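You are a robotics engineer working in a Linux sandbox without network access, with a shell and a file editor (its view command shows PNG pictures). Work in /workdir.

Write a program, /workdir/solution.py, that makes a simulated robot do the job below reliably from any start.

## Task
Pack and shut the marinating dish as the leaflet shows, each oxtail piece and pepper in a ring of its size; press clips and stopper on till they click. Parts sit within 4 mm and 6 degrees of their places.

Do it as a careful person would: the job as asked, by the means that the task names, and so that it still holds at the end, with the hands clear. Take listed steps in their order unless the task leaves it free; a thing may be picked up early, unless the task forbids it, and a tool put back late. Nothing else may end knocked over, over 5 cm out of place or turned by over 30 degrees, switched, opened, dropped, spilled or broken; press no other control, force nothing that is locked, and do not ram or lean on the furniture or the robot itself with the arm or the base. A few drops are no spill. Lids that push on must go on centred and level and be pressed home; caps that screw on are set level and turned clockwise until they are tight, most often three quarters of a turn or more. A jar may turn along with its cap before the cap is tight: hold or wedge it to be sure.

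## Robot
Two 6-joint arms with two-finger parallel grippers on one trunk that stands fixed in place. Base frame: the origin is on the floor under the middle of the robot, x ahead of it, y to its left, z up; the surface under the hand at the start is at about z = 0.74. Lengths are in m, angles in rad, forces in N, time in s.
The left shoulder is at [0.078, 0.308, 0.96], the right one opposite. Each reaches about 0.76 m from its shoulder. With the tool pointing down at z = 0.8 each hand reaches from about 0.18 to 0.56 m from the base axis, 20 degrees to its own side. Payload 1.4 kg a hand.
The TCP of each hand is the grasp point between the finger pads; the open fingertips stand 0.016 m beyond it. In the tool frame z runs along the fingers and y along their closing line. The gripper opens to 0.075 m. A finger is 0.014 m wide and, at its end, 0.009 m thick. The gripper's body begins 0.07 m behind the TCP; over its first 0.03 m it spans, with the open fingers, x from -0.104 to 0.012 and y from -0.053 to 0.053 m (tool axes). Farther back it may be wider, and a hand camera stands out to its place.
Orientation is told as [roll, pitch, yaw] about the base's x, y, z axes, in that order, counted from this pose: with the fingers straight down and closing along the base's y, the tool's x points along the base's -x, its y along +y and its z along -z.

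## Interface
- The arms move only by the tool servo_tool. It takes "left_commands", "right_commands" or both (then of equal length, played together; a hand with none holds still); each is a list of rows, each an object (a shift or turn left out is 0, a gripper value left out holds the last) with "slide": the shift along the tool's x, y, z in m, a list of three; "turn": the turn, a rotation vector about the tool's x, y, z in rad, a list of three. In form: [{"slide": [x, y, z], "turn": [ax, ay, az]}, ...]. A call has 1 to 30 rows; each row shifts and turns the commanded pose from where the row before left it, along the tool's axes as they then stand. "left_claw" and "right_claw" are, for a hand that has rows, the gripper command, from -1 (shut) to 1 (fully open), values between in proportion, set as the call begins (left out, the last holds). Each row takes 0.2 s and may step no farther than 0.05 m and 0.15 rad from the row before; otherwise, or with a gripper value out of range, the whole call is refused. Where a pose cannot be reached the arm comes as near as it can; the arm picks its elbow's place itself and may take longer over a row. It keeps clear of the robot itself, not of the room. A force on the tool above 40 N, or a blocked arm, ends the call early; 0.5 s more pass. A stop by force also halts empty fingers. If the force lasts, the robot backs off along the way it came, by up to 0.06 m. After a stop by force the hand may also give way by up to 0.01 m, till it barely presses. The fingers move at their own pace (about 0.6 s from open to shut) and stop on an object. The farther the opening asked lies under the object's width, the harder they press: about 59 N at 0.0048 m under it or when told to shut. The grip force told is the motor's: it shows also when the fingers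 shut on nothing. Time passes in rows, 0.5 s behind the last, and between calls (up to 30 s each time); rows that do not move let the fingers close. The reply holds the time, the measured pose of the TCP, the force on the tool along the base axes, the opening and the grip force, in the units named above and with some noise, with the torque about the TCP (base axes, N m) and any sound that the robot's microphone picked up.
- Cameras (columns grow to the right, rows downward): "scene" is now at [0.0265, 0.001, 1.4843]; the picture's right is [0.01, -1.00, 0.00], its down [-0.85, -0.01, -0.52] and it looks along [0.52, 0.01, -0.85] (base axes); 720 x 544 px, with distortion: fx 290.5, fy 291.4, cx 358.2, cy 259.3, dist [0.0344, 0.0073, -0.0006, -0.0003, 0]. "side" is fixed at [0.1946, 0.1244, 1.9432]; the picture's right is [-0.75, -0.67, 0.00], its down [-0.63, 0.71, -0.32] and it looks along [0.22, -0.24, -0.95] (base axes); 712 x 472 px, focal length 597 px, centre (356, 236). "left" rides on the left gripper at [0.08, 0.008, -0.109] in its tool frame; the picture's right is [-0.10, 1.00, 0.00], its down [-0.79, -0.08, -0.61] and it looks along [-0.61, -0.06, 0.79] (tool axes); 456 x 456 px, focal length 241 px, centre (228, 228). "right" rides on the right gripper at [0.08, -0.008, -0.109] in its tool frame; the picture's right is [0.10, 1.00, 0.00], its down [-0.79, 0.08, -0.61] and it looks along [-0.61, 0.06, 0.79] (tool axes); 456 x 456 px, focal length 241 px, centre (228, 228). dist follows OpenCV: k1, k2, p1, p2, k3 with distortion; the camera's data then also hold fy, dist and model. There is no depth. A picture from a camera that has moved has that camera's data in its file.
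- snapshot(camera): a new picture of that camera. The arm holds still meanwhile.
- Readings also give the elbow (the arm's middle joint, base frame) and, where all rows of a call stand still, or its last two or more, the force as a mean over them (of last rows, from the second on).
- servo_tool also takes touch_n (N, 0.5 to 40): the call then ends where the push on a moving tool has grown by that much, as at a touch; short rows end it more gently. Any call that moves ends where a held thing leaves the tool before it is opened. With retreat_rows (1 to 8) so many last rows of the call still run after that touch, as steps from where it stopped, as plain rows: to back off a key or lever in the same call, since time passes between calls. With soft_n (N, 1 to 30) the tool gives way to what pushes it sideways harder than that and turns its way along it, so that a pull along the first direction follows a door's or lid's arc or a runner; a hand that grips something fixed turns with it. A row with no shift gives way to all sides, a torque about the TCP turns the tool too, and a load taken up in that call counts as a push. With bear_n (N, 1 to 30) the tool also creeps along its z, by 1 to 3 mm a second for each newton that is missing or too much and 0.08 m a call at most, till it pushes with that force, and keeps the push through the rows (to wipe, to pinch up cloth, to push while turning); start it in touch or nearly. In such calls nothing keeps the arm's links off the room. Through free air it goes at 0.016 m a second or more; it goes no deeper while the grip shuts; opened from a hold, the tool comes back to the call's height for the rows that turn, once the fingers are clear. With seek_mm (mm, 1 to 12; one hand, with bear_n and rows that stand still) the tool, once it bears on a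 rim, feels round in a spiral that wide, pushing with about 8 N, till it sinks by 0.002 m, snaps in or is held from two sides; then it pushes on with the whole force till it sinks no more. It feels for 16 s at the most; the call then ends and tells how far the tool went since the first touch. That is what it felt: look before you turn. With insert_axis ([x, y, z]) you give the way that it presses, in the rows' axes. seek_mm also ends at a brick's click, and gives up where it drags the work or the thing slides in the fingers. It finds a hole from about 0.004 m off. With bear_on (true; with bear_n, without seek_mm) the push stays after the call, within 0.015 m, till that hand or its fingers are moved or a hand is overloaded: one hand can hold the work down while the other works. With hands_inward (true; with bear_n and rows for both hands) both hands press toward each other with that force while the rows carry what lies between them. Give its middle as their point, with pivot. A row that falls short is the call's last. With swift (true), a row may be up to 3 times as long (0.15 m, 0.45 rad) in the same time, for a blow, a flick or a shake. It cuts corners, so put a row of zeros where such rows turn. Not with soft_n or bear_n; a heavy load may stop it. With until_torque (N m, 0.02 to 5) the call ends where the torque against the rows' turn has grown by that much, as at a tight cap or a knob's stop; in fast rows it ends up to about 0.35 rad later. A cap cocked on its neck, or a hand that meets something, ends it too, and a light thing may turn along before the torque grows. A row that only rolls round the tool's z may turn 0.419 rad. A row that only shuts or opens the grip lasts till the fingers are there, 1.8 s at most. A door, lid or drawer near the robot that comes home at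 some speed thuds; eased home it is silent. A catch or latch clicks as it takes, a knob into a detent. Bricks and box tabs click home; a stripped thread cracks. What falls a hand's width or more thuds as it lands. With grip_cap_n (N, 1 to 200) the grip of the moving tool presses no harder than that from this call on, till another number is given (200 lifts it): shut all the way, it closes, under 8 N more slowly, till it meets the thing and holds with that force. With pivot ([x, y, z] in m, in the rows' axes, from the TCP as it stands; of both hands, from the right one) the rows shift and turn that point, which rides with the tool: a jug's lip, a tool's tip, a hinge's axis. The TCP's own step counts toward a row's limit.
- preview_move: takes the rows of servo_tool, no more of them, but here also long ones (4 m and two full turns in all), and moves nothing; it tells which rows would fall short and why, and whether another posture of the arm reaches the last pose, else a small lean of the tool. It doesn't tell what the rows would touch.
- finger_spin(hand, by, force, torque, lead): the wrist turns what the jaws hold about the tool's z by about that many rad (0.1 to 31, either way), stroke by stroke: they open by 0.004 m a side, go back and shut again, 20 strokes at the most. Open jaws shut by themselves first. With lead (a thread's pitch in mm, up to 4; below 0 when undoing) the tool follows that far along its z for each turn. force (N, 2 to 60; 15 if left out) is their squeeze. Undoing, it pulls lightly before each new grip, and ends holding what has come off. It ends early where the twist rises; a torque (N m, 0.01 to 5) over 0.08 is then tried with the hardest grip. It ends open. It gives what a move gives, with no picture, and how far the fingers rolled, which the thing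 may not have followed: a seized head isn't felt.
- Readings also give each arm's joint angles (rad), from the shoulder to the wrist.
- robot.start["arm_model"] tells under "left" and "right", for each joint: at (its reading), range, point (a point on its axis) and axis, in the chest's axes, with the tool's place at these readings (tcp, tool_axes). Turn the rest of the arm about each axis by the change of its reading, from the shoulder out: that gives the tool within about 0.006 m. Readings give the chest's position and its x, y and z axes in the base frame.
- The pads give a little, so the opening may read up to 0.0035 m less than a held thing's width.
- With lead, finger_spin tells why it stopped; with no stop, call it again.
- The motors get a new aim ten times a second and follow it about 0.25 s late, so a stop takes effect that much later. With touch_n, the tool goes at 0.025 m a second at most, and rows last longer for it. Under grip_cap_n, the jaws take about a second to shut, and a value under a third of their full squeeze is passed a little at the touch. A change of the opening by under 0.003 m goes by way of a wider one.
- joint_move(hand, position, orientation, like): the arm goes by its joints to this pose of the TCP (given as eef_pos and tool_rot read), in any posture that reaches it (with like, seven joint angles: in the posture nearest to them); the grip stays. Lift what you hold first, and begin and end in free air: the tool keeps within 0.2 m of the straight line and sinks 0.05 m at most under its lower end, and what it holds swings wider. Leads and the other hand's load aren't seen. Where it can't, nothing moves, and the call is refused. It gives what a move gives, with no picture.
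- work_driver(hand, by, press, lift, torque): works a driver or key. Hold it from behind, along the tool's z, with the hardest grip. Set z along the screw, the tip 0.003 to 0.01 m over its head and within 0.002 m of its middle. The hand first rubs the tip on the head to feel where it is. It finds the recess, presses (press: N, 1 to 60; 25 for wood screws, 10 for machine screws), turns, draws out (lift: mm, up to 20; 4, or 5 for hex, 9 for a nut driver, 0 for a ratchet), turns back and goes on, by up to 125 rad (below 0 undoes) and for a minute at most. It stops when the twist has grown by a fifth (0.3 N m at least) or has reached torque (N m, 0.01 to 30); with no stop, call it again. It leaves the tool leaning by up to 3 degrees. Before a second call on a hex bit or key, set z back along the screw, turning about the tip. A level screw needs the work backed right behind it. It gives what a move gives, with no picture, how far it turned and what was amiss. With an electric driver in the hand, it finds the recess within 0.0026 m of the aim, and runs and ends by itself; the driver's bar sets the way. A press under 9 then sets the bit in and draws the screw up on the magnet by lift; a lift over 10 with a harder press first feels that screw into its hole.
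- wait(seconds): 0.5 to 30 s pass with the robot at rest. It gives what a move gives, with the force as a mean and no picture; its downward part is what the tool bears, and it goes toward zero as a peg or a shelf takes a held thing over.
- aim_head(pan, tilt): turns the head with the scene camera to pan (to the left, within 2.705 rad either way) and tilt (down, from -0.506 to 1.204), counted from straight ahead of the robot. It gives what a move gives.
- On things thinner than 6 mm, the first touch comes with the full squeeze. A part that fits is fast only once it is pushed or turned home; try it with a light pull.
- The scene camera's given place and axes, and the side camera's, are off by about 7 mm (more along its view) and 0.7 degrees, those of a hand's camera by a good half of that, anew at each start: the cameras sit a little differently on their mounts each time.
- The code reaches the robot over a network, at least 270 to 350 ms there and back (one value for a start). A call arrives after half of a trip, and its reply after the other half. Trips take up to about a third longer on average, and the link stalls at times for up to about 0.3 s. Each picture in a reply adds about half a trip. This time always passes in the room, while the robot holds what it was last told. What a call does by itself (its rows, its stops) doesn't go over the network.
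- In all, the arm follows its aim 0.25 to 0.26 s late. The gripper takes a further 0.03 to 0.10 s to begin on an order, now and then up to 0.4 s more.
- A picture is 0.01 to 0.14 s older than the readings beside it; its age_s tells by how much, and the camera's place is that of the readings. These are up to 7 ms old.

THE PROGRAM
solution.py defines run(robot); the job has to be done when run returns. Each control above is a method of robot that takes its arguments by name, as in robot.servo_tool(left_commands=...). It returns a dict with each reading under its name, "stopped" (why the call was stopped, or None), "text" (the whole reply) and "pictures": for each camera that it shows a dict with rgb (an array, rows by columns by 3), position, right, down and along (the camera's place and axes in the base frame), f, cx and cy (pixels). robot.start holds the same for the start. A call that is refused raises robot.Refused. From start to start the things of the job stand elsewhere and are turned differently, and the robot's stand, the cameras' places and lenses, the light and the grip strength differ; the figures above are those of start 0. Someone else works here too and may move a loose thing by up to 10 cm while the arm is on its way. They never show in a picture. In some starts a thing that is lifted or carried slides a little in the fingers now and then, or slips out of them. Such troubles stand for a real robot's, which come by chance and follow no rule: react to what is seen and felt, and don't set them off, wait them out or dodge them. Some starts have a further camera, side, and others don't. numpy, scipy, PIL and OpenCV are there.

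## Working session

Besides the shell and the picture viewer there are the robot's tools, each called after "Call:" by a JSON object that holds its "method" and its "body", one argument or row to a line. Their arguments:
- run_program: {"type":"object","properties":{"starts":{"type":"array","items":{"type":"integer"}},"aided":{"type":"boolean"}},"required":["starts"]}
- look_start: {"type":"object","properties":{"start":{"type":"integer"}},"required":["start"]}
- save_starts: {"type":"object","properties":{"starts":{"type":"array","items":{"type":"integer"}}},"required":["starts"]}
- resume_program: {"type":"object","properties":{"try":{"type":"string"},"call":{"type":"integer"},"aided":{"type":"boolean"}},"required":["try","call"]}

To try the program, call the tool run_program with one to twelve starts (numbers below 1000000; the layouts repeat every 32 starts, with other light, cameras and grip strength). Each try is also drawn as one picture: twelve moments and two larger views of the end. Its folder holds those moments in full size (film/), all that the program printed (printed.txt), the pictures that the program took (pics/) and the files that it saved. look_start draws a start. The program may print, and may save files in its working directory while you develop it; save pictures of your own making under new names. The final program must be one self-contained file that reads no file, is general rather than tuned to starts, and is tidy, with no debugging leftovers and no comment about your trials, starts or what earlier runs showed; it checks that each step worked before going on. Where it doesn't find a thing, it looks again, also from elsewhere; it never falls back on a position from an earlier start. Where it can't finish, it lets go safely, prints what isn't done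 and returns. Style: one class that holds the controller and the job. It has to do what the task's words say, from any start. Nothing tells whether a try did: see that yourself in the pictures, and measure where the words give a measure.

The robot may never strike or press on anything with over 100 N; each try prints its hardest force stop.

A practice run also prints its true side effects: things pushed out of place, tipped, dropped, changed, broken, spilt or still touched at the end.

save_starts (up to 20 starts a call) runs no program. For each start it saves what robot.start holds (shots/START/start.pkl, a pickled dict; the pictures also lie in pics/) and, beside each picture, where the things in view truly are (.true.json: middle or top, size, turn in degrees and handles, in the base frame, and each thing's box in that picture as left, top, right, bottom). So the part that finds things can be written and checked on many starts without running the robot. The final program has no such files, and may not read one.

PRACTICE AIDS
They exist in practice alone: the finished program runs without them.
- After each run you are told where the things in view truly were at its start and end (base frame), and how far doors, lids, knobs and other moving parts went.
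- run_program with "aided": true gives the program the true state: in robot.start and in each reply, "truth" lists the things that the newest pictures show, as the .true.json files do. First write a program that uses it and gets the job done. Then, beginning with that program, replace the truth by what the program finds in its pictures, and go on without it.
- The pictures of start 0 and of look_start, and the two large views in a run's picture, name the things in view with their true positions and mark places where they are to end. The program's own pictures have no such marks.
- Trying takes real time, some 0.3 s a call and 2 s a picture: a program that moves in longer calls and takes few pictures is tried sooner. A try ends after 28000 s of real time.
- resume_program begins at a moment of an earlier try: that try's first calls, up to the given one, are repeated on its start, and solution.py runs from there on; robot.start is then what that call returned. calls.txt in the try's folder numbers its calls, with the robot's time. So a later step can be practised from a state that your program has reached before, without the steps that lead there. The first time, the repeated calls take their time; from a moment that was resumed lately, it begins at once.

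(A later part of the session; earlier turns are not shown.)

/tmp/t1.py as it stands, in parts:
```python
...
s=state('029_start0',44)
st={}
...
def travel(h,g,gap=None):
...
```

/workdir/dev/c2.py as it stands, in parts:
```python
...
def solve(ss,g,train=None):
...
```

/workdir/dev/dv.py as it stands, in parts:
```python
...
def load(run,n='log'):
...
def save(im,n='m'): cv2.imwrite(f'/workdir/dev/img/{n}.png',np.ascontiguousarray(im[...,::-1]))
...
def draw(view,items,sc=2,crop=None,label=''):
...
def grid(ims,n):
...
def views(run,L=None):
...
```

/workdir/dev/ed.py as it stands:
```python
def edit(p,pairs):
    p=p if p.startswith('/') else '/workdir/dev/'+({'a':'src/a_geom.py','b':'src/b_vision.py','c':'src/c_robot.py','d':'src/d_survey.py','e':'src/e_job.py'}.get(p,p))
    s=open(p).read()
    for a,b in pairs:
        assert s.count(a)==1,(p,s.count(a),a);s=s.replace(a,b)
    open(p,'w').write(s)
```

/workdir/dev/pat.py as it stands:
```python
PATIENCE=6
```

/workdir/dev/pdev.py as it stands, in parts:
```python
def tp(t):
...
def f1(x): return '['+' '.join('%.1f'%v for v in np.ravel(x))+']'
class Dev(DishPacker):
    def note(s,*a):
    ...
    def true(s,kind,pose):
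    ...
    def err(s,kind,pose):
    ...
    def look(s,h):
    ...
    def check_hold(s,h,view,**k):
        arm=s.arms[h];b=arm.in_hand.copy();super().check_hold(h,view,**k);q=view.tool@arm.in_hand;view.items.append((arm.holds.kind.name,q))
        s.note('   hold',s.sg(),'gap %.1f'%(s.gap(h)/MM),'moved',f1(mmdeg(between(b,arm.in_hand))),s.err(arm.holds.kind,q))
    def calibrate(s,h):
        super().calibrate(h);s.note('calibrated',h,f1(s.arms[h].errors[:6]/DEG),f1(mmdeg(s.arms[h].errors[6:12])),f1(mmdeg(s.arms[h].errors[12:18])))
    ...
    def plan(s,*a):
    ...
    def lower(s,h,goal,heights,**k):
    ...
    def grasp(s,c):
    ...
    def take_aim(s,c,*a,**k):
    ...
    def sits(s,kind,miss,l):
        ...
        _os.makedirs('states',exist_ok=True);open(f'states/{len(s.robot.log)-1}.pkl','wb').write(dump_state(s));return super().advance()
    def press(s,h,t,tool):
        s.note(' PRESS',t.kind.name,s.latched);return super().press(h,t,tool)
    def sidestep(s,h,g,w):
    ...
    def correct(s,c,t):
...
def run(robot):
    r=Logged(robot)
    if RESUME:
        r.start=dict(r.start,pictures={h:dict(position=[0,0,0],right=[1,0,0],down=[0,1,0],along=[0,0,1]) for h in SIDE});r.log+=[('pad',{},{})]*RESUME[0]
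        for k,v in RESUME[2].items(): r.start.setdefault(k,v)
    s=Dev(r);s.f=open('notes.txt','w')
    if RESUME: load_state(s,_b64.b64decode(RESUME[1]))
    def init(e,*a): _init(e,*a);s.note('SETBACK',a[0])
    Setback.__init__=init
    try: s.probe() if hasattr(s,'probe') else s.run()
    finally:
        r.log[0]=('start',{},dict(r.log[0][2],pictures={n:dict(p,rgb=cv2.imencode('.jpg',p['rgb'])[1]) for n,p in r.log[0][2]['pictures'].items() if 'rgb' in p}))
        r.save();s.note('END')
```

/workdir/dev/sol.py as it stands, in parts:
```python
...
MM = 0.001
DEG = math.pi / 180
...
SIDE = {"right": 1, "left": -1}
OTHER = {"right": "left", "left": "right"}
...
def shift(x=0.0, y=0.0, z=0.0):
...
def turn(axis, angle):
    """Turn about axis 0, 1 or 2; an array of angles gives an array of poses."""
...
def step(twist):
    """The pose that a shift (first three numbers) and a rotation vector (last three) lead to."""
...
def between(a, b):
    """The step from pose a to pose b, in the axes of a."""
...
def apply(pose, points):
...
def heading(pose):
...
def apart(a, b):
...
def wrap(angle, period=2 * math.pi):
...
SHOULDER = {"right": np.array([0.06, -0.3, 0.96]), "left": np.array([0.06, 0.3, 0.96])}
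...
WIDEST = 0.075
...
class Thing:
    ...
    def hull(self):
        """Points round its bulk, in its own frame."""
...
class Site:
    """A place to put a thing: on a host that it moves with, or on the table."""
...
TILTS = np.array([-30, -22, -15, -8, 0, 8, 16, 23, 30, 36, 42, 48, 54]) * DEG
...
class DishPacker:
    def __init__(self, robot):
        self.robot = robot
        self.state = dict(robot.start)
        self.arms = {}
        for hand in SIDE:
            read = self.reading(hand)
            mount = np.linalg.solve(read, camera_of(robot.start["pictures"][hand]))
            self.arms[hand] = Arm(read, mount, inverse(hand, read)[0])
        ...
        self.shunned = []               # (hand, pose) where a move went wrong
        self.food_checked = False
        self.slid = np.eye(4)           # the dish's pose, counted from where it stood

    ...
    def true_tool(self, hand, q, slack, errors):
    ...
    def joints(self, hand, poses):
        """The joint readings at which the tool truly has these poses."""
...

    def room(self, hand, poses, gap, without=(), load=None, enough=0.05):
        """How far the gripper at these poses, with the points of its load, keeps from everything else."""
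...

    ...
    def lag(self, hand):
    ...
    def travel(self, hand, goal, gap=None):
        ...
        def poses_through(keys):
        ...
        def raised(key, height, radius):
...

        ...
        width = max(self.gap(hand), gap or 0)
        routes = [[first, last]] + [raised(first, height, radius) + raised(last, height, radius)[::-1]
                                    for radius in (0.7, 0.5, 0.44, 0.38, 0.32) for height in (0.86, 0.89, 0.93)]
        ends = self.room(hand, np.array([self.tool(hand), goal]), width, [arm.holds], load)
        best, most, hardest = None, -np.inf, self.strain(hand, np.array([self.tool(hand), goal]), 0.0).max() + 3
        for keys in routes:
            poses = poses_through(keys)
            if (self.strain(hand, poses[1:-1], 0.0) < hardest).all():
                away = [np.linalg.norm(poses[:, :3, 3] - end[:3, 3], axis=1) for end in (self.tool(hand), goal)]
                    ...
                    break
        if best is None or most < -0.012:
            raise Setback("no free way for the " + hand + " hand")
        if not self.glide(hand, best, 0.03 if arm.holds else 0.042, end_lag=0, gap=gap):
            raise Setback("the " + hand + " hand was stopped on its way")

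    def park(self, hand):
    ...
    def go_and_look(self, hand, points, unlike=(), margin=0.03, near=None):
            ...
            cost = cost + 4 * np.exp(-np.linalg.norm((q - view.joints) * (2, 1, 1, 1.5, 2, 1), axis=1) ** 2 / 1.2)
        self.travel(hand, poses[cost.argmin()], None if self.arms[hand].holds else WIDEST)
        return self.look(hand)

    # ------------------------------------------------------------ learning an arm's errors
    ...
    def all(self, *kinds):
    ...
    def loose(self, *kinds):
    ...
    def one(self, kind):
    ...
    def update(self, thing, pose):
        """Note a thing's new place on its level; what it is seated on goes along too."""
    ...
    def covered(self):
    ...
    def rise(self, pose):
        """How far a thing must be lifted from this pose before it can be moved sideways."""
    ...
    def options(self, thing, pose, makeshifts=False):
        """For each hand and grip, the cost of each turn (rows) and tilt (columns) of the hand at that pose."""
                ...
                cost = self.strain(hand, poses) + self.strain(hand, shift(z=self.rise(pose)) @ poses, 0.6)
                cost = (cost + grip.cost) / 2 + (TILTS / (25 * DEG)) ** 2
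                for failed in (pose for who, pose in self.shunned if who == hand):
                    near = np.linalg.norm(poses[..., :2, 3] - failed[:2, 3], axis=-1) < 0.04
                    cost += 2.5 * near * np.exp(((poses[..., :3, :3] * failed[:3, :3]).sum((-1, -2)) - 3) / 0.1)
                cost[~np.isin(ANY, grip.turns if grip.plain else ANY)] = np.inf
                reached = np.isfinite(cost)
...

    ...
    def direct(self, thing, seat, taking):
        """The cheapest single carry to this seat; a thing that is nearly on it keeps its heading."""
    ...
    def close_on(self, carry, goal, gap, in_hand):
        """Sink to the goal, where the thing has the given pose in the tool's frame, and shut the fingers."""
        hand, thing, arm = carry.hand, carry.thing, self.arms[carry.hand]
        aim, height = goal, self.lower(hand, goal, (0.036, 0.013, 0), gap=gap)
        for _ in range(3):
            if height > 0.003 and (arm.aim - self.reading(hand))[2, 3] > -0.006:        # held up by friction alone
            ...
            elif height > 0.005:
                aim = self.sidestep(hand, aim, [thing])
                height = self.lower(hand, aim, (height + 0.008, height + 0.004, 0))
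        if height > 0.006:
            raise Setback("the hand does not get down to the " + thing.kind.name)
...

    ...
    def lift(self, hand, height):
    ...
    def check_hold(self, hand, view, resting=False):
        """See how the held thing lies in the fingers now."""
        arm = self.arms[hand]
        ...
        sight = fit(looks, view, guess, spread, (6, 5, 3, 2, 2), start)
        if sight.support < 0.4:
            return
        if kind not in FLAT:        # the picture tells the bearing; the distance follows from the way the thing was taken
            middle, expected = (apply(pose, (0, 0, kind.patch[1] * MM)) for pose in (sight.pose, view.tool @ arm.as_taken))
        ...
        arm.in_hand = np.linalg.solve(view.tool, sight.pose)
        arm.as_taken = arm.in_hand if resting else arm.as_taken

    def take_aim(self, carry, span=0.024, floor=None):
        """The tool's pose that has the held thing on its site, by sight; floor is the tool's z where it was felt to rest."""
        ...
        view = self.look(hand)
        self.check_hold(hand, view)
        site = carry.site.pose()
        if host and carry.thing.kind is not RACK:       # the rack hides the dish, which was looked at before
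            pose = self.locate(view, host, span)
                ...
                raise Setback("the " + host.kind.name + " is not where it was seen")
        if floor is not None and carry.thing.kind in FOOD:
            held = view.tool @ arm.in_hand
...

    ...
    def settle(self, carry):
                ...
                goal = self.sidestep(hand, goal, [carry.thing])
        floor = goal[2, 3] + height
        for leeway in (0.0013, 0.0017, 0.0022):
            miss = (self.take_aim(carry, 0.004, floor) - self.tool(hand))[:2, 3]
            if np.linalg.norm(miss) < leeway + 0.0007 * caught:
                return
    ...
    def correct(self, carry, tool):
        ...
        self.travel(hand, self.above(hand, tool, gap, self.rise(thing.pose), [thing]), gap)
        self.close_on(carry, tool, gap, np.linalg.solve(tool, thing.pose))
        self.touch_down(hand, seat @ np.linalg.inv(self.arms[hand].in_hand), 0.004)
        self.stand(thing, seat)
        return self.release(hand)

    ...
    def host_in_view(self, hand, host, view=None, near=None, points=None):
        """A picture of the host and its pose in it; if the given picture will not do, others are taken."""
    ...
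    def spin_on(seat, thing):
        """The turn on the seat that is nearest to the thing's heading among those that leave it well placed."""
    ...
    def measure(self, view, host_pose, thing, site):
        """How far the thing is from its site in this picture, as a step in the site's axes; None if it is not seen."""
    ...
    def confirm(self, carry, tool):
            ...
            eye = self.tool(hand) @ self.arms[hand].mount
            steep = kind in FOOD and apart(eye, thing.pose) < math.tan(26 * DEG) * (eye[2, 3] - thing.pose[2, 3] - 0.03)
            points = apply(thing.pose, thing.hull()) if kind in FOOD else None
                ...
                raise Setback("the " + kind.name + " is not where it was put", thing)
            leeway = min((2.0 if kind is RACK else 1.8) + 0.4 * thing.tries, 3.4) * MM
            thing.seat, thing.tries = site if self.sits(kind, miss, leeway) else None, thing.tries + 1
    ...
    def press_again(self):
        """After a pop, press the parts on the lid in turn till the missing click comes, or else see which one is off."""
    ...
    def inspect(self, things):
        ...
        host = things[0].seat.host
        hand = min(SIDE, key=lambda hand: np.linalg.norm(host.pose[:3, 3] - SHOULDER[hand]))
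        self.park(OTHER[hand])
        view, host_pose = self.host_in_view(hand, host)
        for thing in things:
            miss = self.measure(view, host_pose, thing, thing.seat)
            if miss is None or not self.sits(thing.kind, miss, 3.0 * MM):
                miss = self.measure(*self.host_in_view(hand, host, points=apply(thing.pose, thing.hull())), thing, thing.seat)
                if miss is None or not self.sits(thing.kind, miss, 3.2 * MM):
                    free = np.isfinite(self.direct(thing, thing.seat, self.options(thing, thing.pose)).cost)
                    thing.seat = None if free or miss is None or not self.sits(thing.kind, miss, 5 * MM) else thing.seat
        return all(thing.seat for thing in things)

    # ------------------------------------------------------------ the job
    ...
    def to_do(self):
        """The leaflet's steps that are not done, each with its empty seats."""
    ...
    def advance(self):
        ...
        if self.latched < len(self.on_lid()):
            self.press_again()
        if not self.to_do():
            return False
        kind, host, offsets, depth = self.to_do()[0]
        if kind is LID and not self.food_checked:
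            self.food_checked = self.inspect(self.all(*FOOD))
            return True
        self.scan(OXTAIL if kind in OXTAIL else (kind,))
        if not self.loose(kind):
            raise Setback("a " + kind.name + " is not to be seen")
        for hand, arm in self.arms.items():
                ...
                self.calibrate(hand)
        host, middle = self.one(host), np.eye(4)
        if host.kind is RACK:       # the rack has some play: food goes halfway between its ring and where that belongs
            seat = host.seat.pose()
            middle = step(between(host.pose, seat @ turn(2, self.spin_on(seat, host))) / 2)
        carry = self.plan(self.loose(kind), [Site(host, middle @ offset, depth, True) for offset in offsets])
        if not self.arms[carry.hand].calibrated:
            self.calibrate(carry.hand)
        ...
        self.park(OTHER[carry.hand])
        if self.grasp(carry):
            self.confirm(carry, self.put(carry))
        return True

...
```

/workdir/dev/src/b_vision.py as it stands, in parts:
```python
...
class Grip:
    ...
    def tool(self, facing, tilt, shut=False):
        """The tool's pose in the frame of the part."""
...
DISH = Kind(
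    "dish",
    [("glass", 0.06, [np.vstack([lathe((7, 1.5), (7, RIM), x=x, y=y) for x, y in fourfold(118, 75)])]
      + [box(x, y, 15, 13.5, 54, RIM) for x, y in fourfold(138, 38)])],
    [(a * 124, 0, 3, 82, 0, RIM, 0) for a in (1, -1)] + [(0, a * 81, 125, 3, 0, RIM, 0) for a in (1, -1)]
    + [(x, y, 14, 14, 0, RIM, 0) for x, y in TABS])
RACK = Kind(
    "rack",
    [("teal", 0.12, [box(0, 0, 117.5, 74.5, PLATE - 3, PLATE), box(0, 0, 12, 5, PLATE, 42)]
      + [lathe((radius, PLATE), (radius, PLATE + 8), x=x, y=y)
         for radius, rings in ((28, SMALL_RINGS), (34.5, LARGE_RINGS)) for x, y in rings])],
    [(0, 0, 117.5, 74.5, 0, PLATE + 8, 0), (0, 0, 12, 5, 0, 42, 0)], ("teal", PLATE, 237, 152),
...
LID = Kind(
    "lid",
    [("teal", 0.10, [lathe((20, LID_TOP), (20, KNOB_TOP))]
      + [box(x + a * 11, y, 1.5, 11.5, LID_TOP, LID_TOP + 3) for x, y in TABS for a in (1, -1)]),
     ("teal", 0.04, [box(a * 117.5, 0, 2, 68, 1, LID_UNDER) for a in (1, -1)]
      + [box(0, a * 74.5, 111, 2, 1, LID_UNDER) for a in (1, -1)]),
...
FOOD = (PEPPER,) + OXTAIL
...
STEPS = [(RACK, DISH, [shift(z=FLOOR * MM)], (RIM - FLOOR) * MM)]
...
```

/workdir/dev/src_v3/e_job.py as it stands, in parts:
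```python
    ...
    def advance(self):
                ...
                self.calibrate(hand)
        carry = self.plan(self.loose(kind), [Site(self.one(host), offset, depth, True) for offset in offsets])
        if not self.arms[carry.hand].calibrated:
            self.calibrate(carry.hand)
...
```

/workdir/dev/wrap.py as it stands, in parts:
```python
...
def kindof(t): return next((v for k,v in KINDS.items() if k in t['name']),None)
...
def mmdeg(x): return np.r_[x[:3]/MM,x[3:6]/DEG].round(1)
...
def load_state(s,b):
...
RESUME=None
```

```bash
cd /workdir/dev; python - <<'E'
from ed import edit
edit('c',[("""        routes = [[first, last]] + [raised(first, height, radius) + raised(last, height, radius)[::-1]
                                    for radius in (0.7, 0.5, 0.44, 0.38, 0.32) for height in (0.86, 0.89, 0.93)]
""","""        routes = [poses_through([first, last])]
        routes += [poses_through(raised(first, height, radius) + raised(last, height, radius)[::-1])
                   for radius in (0.7, 0.5, 0.44, 0.38, 0.32) for height in (0.86, 0.89, 0.93)]
        by_joints = np.linspace(*self.joints(hand, np.array([self.tool(hand), goal])), 30)[1:]
        routes.append(np.array([self.true_tool(hand, q, arm.slack, arm.errors) for q in by_joints]))
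"""),("""        for keys in routes:
            poses = poses_through(keys)
""","""        for poses in routes:
"""),
("""        self.travel(hand, poses[cost.argmin()], None if self.arms[hand].holds else WIDEST)
        return self.look(hand)
""","""        cost = cost + 3 * self.shunning(hand, poses)
        self.travel(hand, poses[cost.argmin()], None if self.arms[hand].holds else WIDEST)
        return self.look(hand)
"""),
("""        if best is None or most < -0.012:
""","""        if best is None or most < -0.012:
            self.shunned.append((hand, goal))
"""),
("""    def room(self, hand, poses, gap""","""    def shunning(self, hand, poses):
        \"\"\"How many moves have gone wrong in poses like these.\"\"\"
        count = np.zeros(poses.shape[:-2])
        for failed in (pose for who, pose in self.shunned if who == hand):
            near = np.linalg.norm(poses[..., :2, 3] - failed[:2, 3], axis=-1) < 0.04
            count += near * np.exp(((poses[..., :3, :3] * failed[:3, :3]).sum((-1, -2)) - 3) / 0.1)
        return count

    def room(self, hand, poses, gap"""),
("        self.food_checked = False\n","        self.stirred = False            # whether a hand has been in the dish since its food was last looked over\n"),
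])
edit('e',[("""                cost = (cost + grip.cost) / 2 + (TILTS / (25 * DEG)) ** 2
                for failed in (pose for who, pose in self.shunned if who == hand):
                    near = np.linalg.norm(poses[..., :2, 3] - failed[:2, 3], axis=-1) < 0.04
                    cost += 2.5 * near * np.exp(((poses[..., :3, :3] * failed[:3, :3]).sum((-1, -2)) - 3) / 0.1)
""","""                cost = (cost + grip.cost) / 2 + (TILTS / (25 * DEG)) ** 2 + 2.5 * self.shunning(hand, poses)
"""),
("""        aim, height = goal, self.lower(hand, goal, (0.036, 0.013, 0), gap=gap)
""","""        self.lower(hand, goal, (0.036,), gap=gap)
        aim, free, height = goal, self.lag(hand), self.lower(hand, goal, (0.013, 0))
"""),
("""                aim = self.sidestep(hand, aim, [thing])
                height = self.lower(hand, aim, (height + 0.008, height + 0.004, 0))
""","""                self.lower(hand, aim, (height + 0.009,), end_lag=free)
                aim = self.sidestep(hand, aim, [thing])
                height = self.lower(hand, aim, (height + 0.004, 0))
"""),
('''        """See how the held thing lies in the fingers now."""''','''        """See how the held thing lies in the fingers now; False if the picture does not tell."""'''),
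("""        if sight.support < 0.4:
            return
""","""        if sight.support < 0.4:
            return False
"""),
("""        arm.as_taken = arm.in_hand if resting else arm.as_taken
""","""        arm.as_taken = arm.in_hand if resting else arm.as_taken
        return True
"""),
("""        self.check_hold(hand, view)
        site = carry.site.pose()
""","""        seen, site = self.check_hold(hand, view), carry.site.pose()
"""),
("if floor is not None and carry.thing.kind in FOOD:","if floor is not None and seen and carry.thing.kind in FOOD:"),
("""        floor = goal[2, 3] + height
        for leeway in (0.0013, 0.0017, 0.0022):
            miss = (self.take_aim(carry, 0.004, floor) - self.tool(hand))[:2, 3]
""","""        floor = goal[2, 3] + height
        for leeway in (0.0013, 0.0017, 0.0022):     # an early stop may be friction, so it counts by half
            miss = (self.take_aim(carry, 0.004, floor - max(height, 0) / 2) - self.tool(hand))[:2, 3]
"""),
("""        self.close_on(carry, tool, gap, np.linalg.solve(tool, thing.pose))
""","""        self.close_on(carry, tool, gap, np.linalg.solve(tool, thing.pose))
        if thing.kind is RACK:
            self.lift(hand, 0.018)
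"""),
("""        \"\"\"Take the thing again just as it was let go, and move it by as much as it is off its seat.\"\"\"""","""        \"\"\"Take the thing with the tool in this pose, and move it by as much as it is off its seat.\"\"\""""),
("math.tan(26 * DEG) * (eye","math.tan(12 * DEG) * (eye"),
("leeway = min((2.0 if kind is RACK else 1.8) + 0.4 * thing.tries, 3.4) * MM","leeway = min((2.0 if kind is RACK else 2.3) + 0.35 * thing.tries, 3.4) * MM"),
("""        view, host_pose = self.host_in_view(hand, host)
        for thing in things:
            miss = self.measure(view, host_pose, thing, thing.seat)
            if miss is None or not self.sits(thing.kind, miss, 3.0 * MM):
                miss = self.measure(*self.host_in_view(hand, host, points=apply(thing.pose, thing.hull())), thing, thing.seat)
                if miss is None or not self.sits(thing.kind, miss, 3.2 * MM):
                    free = np.isfinite(self.direct(thing, thing.seat, self.options(thing, thing.pose)).cost)
                    thing.seat = None if free or miss is None or not self.sits(thing.kind, miss, 5 * MM) else thing.seat
        return all(thing.seat for thing in things)
""","""        view, dish_pose = self.host_in_view(hand, host.seat.host) if host.kind is RACK else (None, None)
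        if view:        # the rack creeps a little as it is packed
            self.measure(view, dish_pose, host, host.seat)
        view, host_pose = self.host_in_view(hand, host, view)
        for thing in things:
            known = thing.pose
            if self.measure(view, host_pose, thing, thing.seat) is not None and apart(known, thing.pose) < 0.002:
                thing.pose = known
                continue
            miss = self.measure(*self.host_in_view(hand, host, points=apply(thing.pose, thing.hull())), thing, thing.seat)
            if miss is None or not self.sits(thing.kind, miss, min(2.6 + 0.3 * thing.tries, 3.5) * MM):
                free = np.isfinite(self.direct(thing, thing.seat, self.options(thing, thing.pose)).cost)
                thing.seat = None if free or miss is None or not self.sits(thing.kind, miss, 5 * MM) else thing.seat

    def centre_rack(self):
        \"\"\"Shift the packed rack to the middle of the dish if a part of its load is too far out; False if there is no need.\"\"\"
        rack = self.one(RACK)
        middle = rack.seat.pose() @ turn(2, self.spin_on(rack.seat.pose(), rack))
        worst = max(apart(rack.pose, middle), *(apart(food.pose, middle @ food.seat.offset) for food in self.all(*FOOD)))
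        if worst < (3.0 + 0.2 * self.centrings) * MM or self.centrings == 3:
            return False
        carry = self.direct(rack, rack.seat, self.options(rack, rack.pose))
        if not np.isfinite(carry.cost):
            return False
        hand, self.centrings, self.stirred = carry.hand, self.centrings + 1, True
        self.park(OTHER[hand])
        self.travel(hand, shift(z=self.rise(rack.pose)) @ rack.pose @ carry.grasp(), 0.03)
        self.host_in_view(hand, rack, self.look(hand))
        self.correct(carry, rack.pose @ carry.grasp())
        return True
"""),
("""        hand = min(SIDE, key=lambda hand: np.linalg.norm(host.pose[:3, 3] - SHOULDER[hand]))
""","""        hand = min(SIDE, key=lambda hand: (not self.arms[hand].calibrated, np.linalg.norm(host.pose[:3, 3] - SHOULDER[hand])))
"""),
("""            self.press_again()
        if not self.to_do():
            return False
        kind, host, offsets, depth = self.to_do()[0]
        if kind is LID and not self.food_checked:
            self.food_checked = self.inspect(self.all(*FOOD))
            return True
""","""            self.press_again()
        if self.stirred and (packed := [food for food in self.all(*FOOD) if food.seat]):
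            self.inspect(packed)
        self.stirred = False
        if not self.to_do():
            return False
        kind, host, offsets, depth = self.to_do()[0]
        if kind is LID and not self.covered() and self.centre_rack():
            return True
"""),
("""        host, middle = self.one(host), np.eye(4)
        if host.kind is RACK:       # the rack has some play: food goes halfway between its ring and where that belongs
            seat = host.seat.pose()
            middle = step(between(host.pose, seat @ turn(2, self.spin_on(seat, host))) / 2)
        carry = self.plan(self.loose(kind), [Site(host, middle @ offset, depth, True) for offset in offsets])
""","""        carry = self.plan(self.loose(kind), [Site(self.one(host), offset, depth, True) for offset in offsets])
"""),
("""        if self.grasp(carry):
            self.confirm""","""        if self.grasp(carry):
            self.stirred = kind in FOOD and carry.site.final
            self.confirm"""),
])
edit('c',[("        self.slid = np.eye(4) ","        self.centrings = 0              # how often the packed rack was shifted\n        self.slid = np.eye(4) ")])
edit('pdev.py',[("b=arm.in_hand.copy();super().check_hold(h,view,**k)","b=arm.in_hand.copy();r=super().check_hold(h,view,**k)"),("s.err(arm.holds.kind,q))\n","s.err(arm.holds.kind,q));return r\n"),
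("    def press(s,h,t,tool):","""    def final(s):
        T=s.robot.truth or [];d=s.true(DISH,s.one(DISH).pose);r=s.true(RACK,s.one(RACK).pose)
        if not(d and r): return ''
        D,R=tp(d),tp(r);R=R@turn(2,math.pi*round(wrap(heading(D)-heading(R))/math.pi));o='rack'+f1(mmdeg(between(D,R))[[0,1,5]])
        for t in T:
            if kindof(t) in FOOD and apart(tp(t),D)<.11:
                S=[x for st in STEPS if st[0] is kindof(t) for x in st[2]];o+=' %s%.1f/%.1f%s'%(t['name'][:2],min(apart(tp(t),R@x) for x in S)/MM,min(apart(tp(t),D@x) for x in S)/MM,' TILT%d'%t['tilt'] if t['tilt']>2 else '')
        return o
    def inspect(s,things):
        super().inspect(things);s.note(' INSPECTED',all(t.seat for t in things),'est',f1(mmdeg(between(s.one(DISH).pose,s.one(RACK).pose))[[0,1,5]]),s.final())
    def press(s,h,t,tool):"""),
("    if RESUME: load_state(s,_b64.b64decode(RESUME[1]))","    if RESUME: load_state(s,_b64.b64decode(RESUME[1]))\n    if 'START' in globals(): vars(s).update(START)")])
E
python build.py pat.py; python -c "import sol"; python /tmp/t1.py 2>&1 | tail -3
```

```text
strain inf
strain 0.029598418124025732
room 29 0.05
```

Call:
{"method": "run_program", "body": {
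  "starts": [64,74,73],
  "aided": true
}}

```text
start 64: the program ran to its end; ended at 1793 s after 677 calls; force stops 0; side effects: none; picture: runs/030_start64/film.png
truly, at the start (base frame, m): marinating dish middle [0.455, -0.2, 0.77], turned -90.0 degrees; marinating rack middle [0.595, 0.096, 0.761], turned -89.0 degrees; large curried oxtail piece middle [0.376, 0.154, 0.761], turned -94.0 degrees; large curried oxtail piece middle [0.451, 0.09, 0.761], turned -4.0 degrees; large curried oxtail piece middle [0.383, 0.016, 0.761], turned 63.0 degrees; large curried oxtail piece middle [0.55, 0.271, 0.757], turned -155.0 degrees; small curried oxtail piece middle [0.452, 0.267, 0.757], turned 131.0 degrees; small curried oxtail piece middle [0.451, 0.015, 0.761], turned -4.0 degrees; scotch bonnet pepper middle [0.59, -0.207, 0.756], turned 70.0 degrees; scotch bonnet pepper middle [0.339, -0.146, 0.756], turned -174.0 degrees; marinating lid middle [0.499, -0.497, 0.757], turned 14.0 degrees; lid clip middle [0.65, -0.311, 0.751], turned -35.0 degrees; lid clip middle [0.348, -0.234, 0.751], turned -4.0 degrees; lid clip middle [0.637, -0.065, 0.751], turned -76.0 degrees; lid clip middle [0.575, -0.306, 0.751], turned -75.0 degrees; vent stopper middle [0.609, -0.128, 0.752], turned 82.0 degrees
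truly, at the end (base frame, m): marinating dish middle [0.455, -0.2, 0.77], turned -90.0 degrees; marinating rack middle [0.453, -0.2, 0.767], turned -90.0 degrees; large curried oxtail piece middle [0.489, -0.278, 0.77], turned -155.0 degrees; large curried oxtail piece middle [0.416, -0.124, 0.77], turned 73.0 degrees; large curried oxtail piece middle [0.413, -0.276, 0.77], turned -41.0 degrees; large curried oxtail piece middle [0.49, -0.123, 0.77], turned 10.0 degrees; small curried oxtail piece middle [0.41, -0.199, 0.77], turned -161.0 degrees; small curried oxtail piece middle [0.499, -0.198, 0.77], turned 38.0 degrees; scotch bonnet pepper middle [0.453, -0.162, 0.769], turned 122.0 degrees; scotch bonnet pepper middle [0.451, -0.235, 0.769], turned 132.0 degrees; marinating lid middle [0.455, -0.2, 0.81], turned -90.0 degrees; lid clip middle [0.65, -0.311, 0.751], turned -35.0 degrees; lid clip middle [0.417, -0.061, 0.799], turned 90.0 degrees; lid clip middle [0.672, 0.028, 0.748], turned -37.0 degrees; lid clip middle [0.417, -0.339, 0.799], turned -90.0 degrees; vent stopper middle [0.609, -0.128, 0.752], turned 82.0 degrees
Setback: the fingers have not got the clip
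Setback: the clip is not where it was seen
Setback: the clip is not where it was seen
Not done: 2 x clip, 1 x stopper

start 74: the program ran to its end; ended at 437 s after 137 calls; force stops 0; side effects: none; picture: runs/030_start74/film.png
truly, at the start (base frame, m): marinating dish middle [0.405, -0.25, 0.77], turned -90.0 degrees; marinating rack middle [0.67, 0.1, 0.761], turned -153.0 degrees; large curried oxtail piece middle [0.42, 0.05, 0.761], turned 15.0 degrees; large curried oxtail piece middle [0.456, 0.247, 0.757], turned -14.0 degrees; large curried oxtail piece middle [0.336, -0.025, 0.761], turned 64.0 degrees; large curried oxtail piece middle [0.336, 0.125, 0.761], turned 131.0 degrees; small curried oxtail piece middle [0.332, 0.051, 0.761], turned -70.0 degrees; small curried oxtail piece middle [0.28, -0.161, 0.757], turned -165.0 degrees; scotch bonnet pepper middle [0.539, -0.091, 0.756], turned 25.0 degrees; scotch bonnet pepper middle [0.602, -0.055, 0.756], turned 65.0 degrees; marinating lid middle [0.464, -0.628, 0.757], turned 121.0 degrees; lid clip middle [0.596, -0.39, 0.751], turned -11.0 degrees; lid clip middle [0.545, -0.187, 0.751], turned 47.0 degrees; lid clip middle [0.6, -0.21, 0.751], turned -103.0 degrees; lid clip middle [0.533, -0.408, 0.751], turned -74.0 degrees; vent stopper middle [0.568, -0.306, 0.752], turned -144.0 degrees
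truly, at the end (base frame, m): marinating dish middle [0.405, -0.25, 0.77], turned -90.0 degrees; marinating rack middle [0.67, 0.1, 0.761], turned -153.0 degrees; large curried oxtail piece middle [0.42, 0.05, 0.761], turned 15.0 degrees; large curried oxtail piece middle [0.456, 0.247, 0.757], turned -14.0 degrees; large curried oxtail piece middle [0.336, -0.025, 0.761], turned 64.0 degrees; large curried oxtail piece middle [0.336, 0.125, 0.761], turned 131.0 degrees; small curried oxtail piece middle [0.332, 0.051, 0.761], turned -70.0 degrees; small curried oxtail piece middle [0.28, -0.161, 0.757], turned -165.0 degrees; scotch bonnet pepper middle [0.539, -0.091, 0.756], turned 25.0 degrees; scotch bonnet pepper middle [0.602, -0.055, 0.756], turned 65.0 degrees; marinating lid middle [0.464, -0.628, 0.757], turned 121.0 degrees; lid clip middle [0.596, -0.39, 0.751], turned -11.0 degrees; lid clip middle [0.545, -0.187, 0.751], turned 47.0 degrees; lid clip middle [0.6, -0.21, 0.751], turned -103.0 degrees; lid clip middle [0.533, -0.408, 0.751], turned -74.0 degrees; vent stopper middle [0.568, -0.306, 0.752], turned -144.0 degrees
Setback: the left camera cannot make out the rack
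Setback: the left camera cannot make out the rack
Setback: the left camera cannot make out the rack
Setback: the left camera cannot make out the rack
Setback: the left camera cannot make out the rack
Setback: the left camera cannot make out the rack
Not done: 1 x rack, 2 x pepper, 2 x small oxtail, 4 x large oxtail, 1 x lid, 4 x clip, 1 x stopper

start 73: the program ran to its end; ended at 2084 s after 870 calls; force stops 0; side effects: none; picture: runs/030_start73/film.png
truly, at the start (base frame, m): marinating dish middle [0.375, -0.069, 0.77], turned -94.0 degrees; marinating rack middle [0.556, 0.326, 0.761], turned -75.0 degrees; large curried oxtail piece middle [0.337, 0.309, 0.761], turned -100.0 degrees; large curried oxtail piece middle [0.381, 0.237, 0.761], turned -3.0 degrees; large curried oxtail piece middle [0.314, 0.162, 0.761], turned 64.0 degrees; large curried oxtail piece middle [0.375, 0.432, 0.757], turned -126.0 degrees; small curried oxtail piece middle [0.269, 0.44, 0.757], turned -162.0 degrees; small curried oxtail piece middle [0.381, 0.162, 0.761], turned -3.0 degrees; scotch bonnet pepper middle [0.596, -0.048, 0.756], turned -72.0 degrees; scotch bonnet pepper middle [0.573, 0.135, 0.756], turned -151.0 degrees; marinating lid middle [0.453, -0.333, 0.757], turned 1.0 degrees; lid clip middle [0.507, -0.059, 0.751], turned 47.0 degrees; lid clip middle [0.494, 0.139, 0.751], turned 21.0 degrees; lid clip middle [0.517, -0.184, 0.751], turned -171.0 degrees; lid clip middle [0.563, -0.132, 0.751], turned -131.0 degrees; vent stopper middle [0.587, -0.189, 0.752], turned -149.0 degrees
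truly, at the end (base frame, m): marinating dish middle [0.375, -0.069, 0.77], turned -94.0 degrees; marinating rack middle [0.377, -0.069, 0.767], turned 86.0 degrees; large curried oxtail piece middle [0.42, 0.003, 0.77], turned 136.0 degrees; large curried oxtail piece middle [0.335, -0.143, 0.77], turned 166.0 degrees; large curried oxtail piece middle [0.412, -0.148, 0.77], turned 45.0 degrees; large curried oxtail piece middle [0.345, 0.009, 0.77], turned -102.0 degrees; small curried oxtail piece middle [0.334, -0.066, 0.77], turned 92.0 degrees; small curried oxtail piece middle [0.422, -0.072, 0.77], turned 34.0 degrees; scotch bonnet pepper middle [0.375, -0.107, 0.769], turned 106.0 degrees; scotch bonnet pepper middle [0.379, -0.033, 0.769], turned -123.0 degrees; marinating lid middle [0.376, -0.07, 0.81], turned -94.0 degrees; lid clip middle [0.404, -0.21, 0.799], turned -93.0 degrees; lid clip middle [0.422, 0.067, 0.799], turned -94.0 degrees; lid clip middle [0.328, -0.205, 0.799], turned -94.0 degrees; lid clip middle [0.346, 0.072, 0.799], turned -94.0 degrees; vent stopper middle [0.376, -0.07, 0.828], turned 75.0 degrees
Setback: the pepper is not where it was put
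Setback: the lid is not where it was seen
The dish is packed and shut.
```

```bash
cd /workdir/runs; grep -E "PLAN|CONFIRM|CORRECT|INSPECTED|SETBACK|EXCEPT|!!|SIDESTEP" 030_start64/notes.txt | cut -c1-175; echo; sed -n '/PLAN clip/,$p' 030_start64/notes.txt | grep -A14 -m1 -B14 "SETBACK" | cut -c1-170
```

```text
21 57s PLAN rack [611.0 101.3 740.0] left REST [471.1 -169.4 800.0] cost 6.9 w24 face 270 tilt 42 spin 300   cpu 1.9
46 126s  CONFIRM rack False TRUE[6.7 -0.4 53.0 1.0] tilt 1 EST[0.0 0.0 0.0]
46 126s PLAN rack [471.0 -168.2 800.0] right seat [471.1 -198.2 746.0] cost 0.3 w10 face 0 tilt 0 spin 0   cpu 0.1
64 179s PLAN rack [471.0 -168.2 800.0] right seat [471.1 -198.2 746.0] cost 0.2 w10 face 0 tilt 0 spin 0   cpu 0.1
88 238s  CORRECT rack TRUE[2.0 2.0 0.0 0.0] tilt 0 EST[1.9 2.7 0.0]
103 278s  CONFIRM rack True TRUE[1.0 -0.0 0.0 0.0] tilt 0 EST[0.8 0.2 0.0]
103 278s PLAN pepper [607.4 -206.1 740.0] right seat [469.1 -162.2 753.0] cost 5.2 w31 face 210 tilt 16 spin 120   cpu 0.1
128 336s  CONFIRM pepper True TRUE[-1.4 -0.4 0.0 -88.0] tilt 0 EST[-0.8 -1.2 0.0]
130 342s  INSPECTED True est [1.8 -0.3 -0.1] rack[-2.0 0.0 0.0] sc1.4/3.2
130 342s PLAN pepper [352.0 -145.2 740.0] right seat [469.4 -233.6 753.0] cost 3.2 w31 face 345 tilt -8 spin 15   cpu 0.1
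159 415s  CONFIRM pepper True TRUE[1.2 0.7 0.0 27.0] tilt 0 EST[0.8 0.5 0.0]
161 421s  INSPECTED True est [2.5 -0.1 -0.2] rack[-2.0 0.0 0.0] sc2.0/4.0 sc1.4/3.2
161 421s PLAN small oxtail [466.1 18.3 744.0] right seat [513.4 -197.1 753.0] cost 4.1 w43 face 225 tilt 8 spin 45   cpu 0.3
190 490s  CONFIRM small oxtail True TRUE[1.6 -1.2 0.0 1.7] tilt 0 EST[1.4 -0.9 0.0]
192 496s  INSPECTED True est [2.2 0.4 -0.1] rack[-2.0 0.0 0.0] sm2.0/4.0 sc2.0/4.0 sc1.4/3.2
194 502s PLAN small oxtail [462.7 276.0 740.0] left REST [340.0 -100.0 740.0] cost 4.7 w43 face 285 tilt 0 spin 270   cpu 2.0
216 566s  CONFIRM small oxtail False 
216 566s PLAN small oxtail [340.0 -100.0 740.0] right seat [424.6 -195.9 753.0] cost 4.3 w43 face 75 tilt 8 spin 195   cpu 0.2
247 649s  CONFIRM small oxtail True TRUE[0.4 0.9 0.0 -4.4] tilt 0 EST[0.2 1.4 0.0]
249 654s  INSPECTED True est [2.2 0.0 -0.1] rack[-2.0 0.0 0.0] sm1.0/2.2 sm2.0/4.0 sc2.0/4.0 sc1.4/3.2
249 654s PLAN large oxtail [396.5 18.3 744.0] right seat [430.8 -272.2 753.0] cost 2.8 w48 face 345 tilt -8 spin 315   cpu 0.8
272 710s  CONFIRM large oxtail True TRUE[-1.4 1.4 0.0 3.8] tilt 0 EST[-1.7 1.0 0.0]
274 715s  INSPECTED True est [2.3 -0.2 -0.1] rack[-2.0 0.0 0.0] la2.0/2.8 sm1.0/2.2 sm2.0/4.0 sc2.0/4.0 sc1.4/3.2
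276 722s PLAN large oxtail [567.0 281.1 740.0] left REST [404.0 28.0 744.0] cost 5.4 w48 face 0 tilt 0 spin 225   cpu 2.7
297 783s  CONFIRM large oxtail False 
297 783s PLAN large oxtail [404.0 28.0 744.0] right seat [507.8 -121.5 753.0] cost 4.8 w48 face 0 tilt 0 spin 0   cpu 0.7
324 852s  CONFIRM large oxtail True TRUE[1.0 1.0 0.0 8.8] tilt 0 EST[0.1 1.1 0.0]
326 858s  INSPECTED True est [2.3 0.1 -0.1] rack[-2.0 0.0 0.0] la2.0/2.8 la1.4/3.2 sm1.4/3.2 sm2.0/4.0 sc2.0/4.0 sc1.4/3.2
328 866s PLAN large oxtail [384.7 159.6 744.0] left REST [404.0 28.0 744.0] cost 5.4 w48 face 195 tilt 8 spin 120   cpu 2.6
350 926s  CONFIRM large oxtail False 
350 926s PLAN large oxtail [404.0 28.0 744.0] right seat [507.1 -273.3 753.0] cost 4.5 w48 face 195 tilt -8 spin 195   cpu 0.4
378 998s  CONFIRM large oxtail True TRUE[1.6 -1.6 0.0 5.0] tilt 0 EST[0.7 -1.8 0.0]
380 1005s  INSPECTED True est [2.8 -0.3 0.0] rack[-2.0 0.0 0.0] la2.2/1.0 la2.0/2.8 la1.4/3.2 sm1.0/2.2 sm2.0/4.0 sc2.2/4.1 sc1.4/3.2
382 1012s PLAN large oxtail [464.1 92.5 744.0] left REST [436.0 28.0 744.0] cost 4.8 w55 face 285 tilt 8 spin 330   cpu 2.0
403 1071s  CONFIRM large oxtail False 
403 1071s PLAN large oxtail [436.0 28.0 744.0] right seat [431.4 -121.2 753.0] cost 3.9 w48 face 165 tilt -8 spin 75   cpu 0.1
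436 1156s  CORRECT large oxtail TRUE[-2.2 0.2 0.0 5.4] tilt 0 EST[-2.4 0.8 0.0]
449 1190s  CONFIRM large oxtail True TRUE[-1.3 0.5 0.0 6.4] tilt 0 EST[-1.6 0.9 0.0]
451 1195s  INSPECTED True est [2.4 -0.8 -1.0] rack[-2.0 0.0 0.0] la2.2/1.0 la1.4/1.4 la2.0/2.8 la1.4/3.2 sm1.0/2.2 sm2.0/4.0 sc2.2/4.1 sc1.4/3.2
453 1203s  CORRECT rack TRUE[2.0 -0.0 0.0 0.0] tilt 0 EST[2.4 -0.8 0.0]
468 1241s  INSPECTED True est [-1.0 2.1 0.1] rack[1.0 -2.0 0.0] la1.4/3.6 la1.4/2.2 la1.0/3.2 la1.4/3.0 sm2.0/1.0 sm2.0/2.2 sc2.0/2.2 sc1.0/2.0
470 1249s  CORRECT rack TRUE[-1.0 2.0 0.0 0.0] tilt 0 EST[-1.0 2.1 0.0]
489 1299s  INSPECTED True est [-0.3 1.5 -0.5] rack[-0.0 -2.0 0.0] la2.2/3.6 la1.4/1.4 la2.0/4.0 la0.0/2.0 sm2.0/0.0 sm2.8/2.0 sc2.2/2.2 sc1.4/3.2
491 1305s  CORRECT rack TRUE[0.0 2.0 0.0 0.0] tilt 0 EST[-0.3 1.5 0.0]
510 1354s  INSPECTED True est [0.2 2.5 -0.1] rack[-0.0 -2.0 0.0] la2.8/4.5 la1.0/1.0 la2.0/4.0 la1.4/3.2 sm1.4/1.4 sm2.8/2.0 sc2.0/2.8 sc2.2/4.1
510 1354s PLAN lid [515.6 -501.2 740.0] right seat [468.9 -199.9 792.0] cost 0.2 w40 face 240 tilt 0 spin 0   cpu 0.0
532 1405s  CONFIRM lid True TRUE[-0.0 -1.0 1.0 0.0] tilt 0 EST[0.1 -1.3 0.0]
534 1412s PLAN clip [596.4 -307.4 740.0] right REST [388.0 -404.0 740.0] cost 4.3 w16 face 180 tilt 16 spin 180   cpu 3.7
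538 1429s PLAN clip [587.6 -306.2 740.0] right REST [388.0 -404.0 740.0] cost 4.7 w16 face 180 tilt 8 spin 180   cpu 3.6
557 1481s  CONFIRM clip False 
557 1481s PLAN clip [388.0 -404.0 740.0] right seat [436.0 -339.8 786.0] cost 1.8 w37 face 90 tilt 0 spin 0   cpu 1.1
572 1511s   !! snap 
575 1516s  CONFIRM clip True TRUE[1.0 -1.5 8.0 0.0] tilt 0 EST[-0.0 -0.0 0.0]
577 1521s PLAN clip [361.8 -234.2 740.0] right REST [372.0 -468.0 740.0] cost 12.6 w37 face 270 tilt 48 spin 120   cpu 2.5
598 1580s  CONFIRM clip False 
598 1580s PLAN clip [372.0 -468.0 740.0] right seat [430.4 -60.0 786.0] cost 1.9 w37 face 270 tilt 0 spin 0   cpu 0.6
618 1624s   !! snap 
622 1631s  CONFIRM clip True TRUE[1.0 -1.5 6.0 -1.0] tilt 1 EST[-0.0 -0.0 0.0]
625 1639s PLAN clip [653.5 -61.4 740.0] right REST [388.0 -404.0 740.0] cost 13.5 w16 face 180 tilt 42 spin 225 skew -28 roll 0  cpu 2.0
630 1657s PLAN clip [653.6 -61.4 740.0] right REST [372.0 -468.0 740.0] cost 16.5 w37 face 270 tilt 48 spin 120 skew -28 roll 0  cpu 2.7
639 1680s SETBACK the fingers have not got the clip
641 1684s   !!   right hand out of reach, approached as far as the arm can: row 4 (row 4: the arm is stretched; short by 0.017 m and 0.0 rad)
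645 1692s PLAN clip [681.4 33.7 740.0] right REST [388.0 -404.0 740.0] cost 16.6 w16 face 180 tilt 48 spin 225 skew -14 roll 0  cpu 2.3
651 1714s PLAN clip [679.1 24.4 740.0] right REST [388.0 -404.0 740.0] cost 17.0 w16 face 180 tilt 48 spin 225 skew 0 roll -12  cpu 2.9
656 1729s SETBACK the clip is not where it was seen
662 1742s PLAN clip [681.5 33.2 740.0] right REST [388.0 -404.0 740.0] cost 18.0 w16 face 180 tilt 48 spin 225 skew 0 roll -12  cpu 2.9
668 1765s PLAN clip [680.2 25.5 740.0] right REST [372.0 -468.0 740.0] cost 18.1 w37 face 90 tilt 54 spin 300 skew 28 roll 0  cpu 2.8
673 1779s SETBACK the clip is not where it was seen

619 1625s   push (1, 3.5) at [1.4 -0.3 1.2] [0.6 0.9 -0.4] F[-2.6 -2.1 5.4] M[1.8 -2.3] lag[-5.5 -1.5 -11.4]
622 1631s  CONFIRM clip True TRUE[1.0 -1.5 6.0 -1.0] tilt 1 EST[-0.0 -0.0 0.0]
625 1639s survey 17 dish[12.0 2.6 0.0 0.2] clip[16.5 3.6 0.0 -5.7] clip[20.7 -1.2 0.0 -8.7] stop[18.6 2.0 0.0 84.6]
625 1639s PLAN clip [653.5 -61.4 740.0] right REST [388.0 -404.0 740.0] cost 13.5 w16 face 180 tilt 42 spin 225 skew -28 roll 0  cpu 2.0
627 1648s    locate clip  sup 0.91 c0.75 seen 0.99 h0 moved [-0.1 0.0 0.3 -0.0 -0.0 5.4] err[16.6 3.6 0.3 -0.3]
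627 1648s    locate stopper  sup 0.97 c0.96 seen 0.98 h0 moved [1.1 0.7 -0.4 0.0 0.0 -0.0] err[17.4 1.6 -0.4 84.6]
627 1648s  take False gap 44.9
630 1657s survey 17 dish[12.0 2.6 0.0 0.2] clip[16.6 3.6 0.0 -0.3] clip[20.7 -1.2 0.0 -8.7] stop[17.4 1.6 0.0 84.6]
630 1657s PLAN clip [653.6 -61.4 740.0] right REST [372.0 -468.0 740.0] cost 16.5 w37 face 270 tilt 48 spin 120 skew -28 roll 0  cpu 2.7
633 1668s    locate clip NONE sup 0.36 c0.28 seen 0.99 h0 moved [-25.0 -22.6 0.6 0.0 0.0 -21.3] err[35.6 31.5 0.6 -21.6]
635 1671s    locate clip  sup 0.97 c0.73 seen 0.99 h0 moved [-2.0 -1.4 -0.1 0.0 -0.1 1.6] err[18.2 5.5 -0.1 1.4]
635 1671s    locate stopper  sup 0.97 c0.94 seen 0.55 h0 moved [-1.1 -2.2 -0.8 -0.0 0.0 0.0] err[19.0 3.4 -0.8 84.6]
636 1674s   lower [36.0] at [-5.9 -2.2 23.3] F[-4.4 -0.6 0.8] M[0.0 0.0] lag[-0.6 3.5 -1.1]
638 1678s   lower [13.0 0.0] at [-6.0 -1.8 -6.3] F[-14.7 -3.8 1.6] M[-0.2 -1.0] lag[8.3 2.4 9.6]
639 1680s SETBACK the fingers have not got the clip
641 1684s   !!   right hand out of reach, approached as far as the arm can: row 4 (row 4: the arm is stretched; short by 0.017 m and 0.0 rad)
644 1692s survey 17 dish[12.0 2.6 0.0 0.2] clip[20.7 -1.2 0.0 -8.7] clip[9.4 5.7 0.0 -10.0] stop[19.0 3.4 0.0 84.6]
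645 1692s survey 17 dish[12.0 2.6 0.0 0.2] clip[20.7 -1.2 0.0 -8.7] clip[9.4 5.7 0.0 -10.0] stop[19.0 3.4 0.0 84.6]
645 1692s PLAN clip [681.4 33.7 740.0] right REST [388.0 -404.0 740.0] cost 16.6 w16 face 180 tilt 48 spin 225 skew -14 roll 0  cpu 2.3
648 1704s    locate clip  sup 0.49 c0.39 seen 0.99 h0 moved [8.1 5.3 0.0 -0.0 -0.0 18.7] err[7.1 -3.6 0.0 8.6]
648 1704s  take False gap 38.1
651 1714s survey 17 dish[12.0 2.6 0.0 0.2] clip[20.7 -1.2 0.0 -8.7] clip[7.1 -3.6 0.0 8.6] stop[19.0 3.4 0.0 84.6]
651 1714s PLAN clip [679.1 24.4 740.0] right REST [388.0 -404.0 740.0] cost 17.0 w16 face 180 tilt 48 spin 225 skew 0 roll -12  cpu 2.9
654 1726s    locate clip NONE sup 0.48 c0.37 seen 0.99 h0 moved [-0.7 3.6 -0.3 0.0 -0.0 -19.7] err[10.6 -4.7 -0.3 -11.1]
656 1729s    locate clip NONE sup 0.49 c0.37 seen 0.99 h0 moved [-0.1 3.6 -0.2 0.0 -0.0 -19.1] err[10.3 -5.2 -0.2 -10.5]
656 1729s SETBACK the clip is not where it was seen
661 1742s survey 17 dish[12.0 2.6 0.0 0.2] clip[20.7 -1.2 0.0 -8.7] clip[9.5 5.2 0.0 -8.3] stop[19.0 3.4 0.0 84.6]
662 1742s survey 17 dish[12.0 2.6 0.0 0.2] clip[9.5 5.2 0.0 -8.3] clip[20.7 -1.2 0.0 -8.7] stop[19.0 3.4 0.0 84.6]
662 1742s PLAN clip [681.5 33.2 740.0] right REST [388.0 -404.0 740.0] cost 18.0 w16 face 180 tilt 48 spin 225 skew 0 roll -12  cpu 2.9
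```

```bash
cd /workdir/dev; python - <<'E'
from dv import *
L=load('030_start74');V=views('030_start74',L);ks=list(V)[:8];print(ks)
save(grid([draw(V[k],[],1,label=k) for k in ks],4))
E
```

```text
[7, 9, 11, 14, 16, 18, 20, 22]
```

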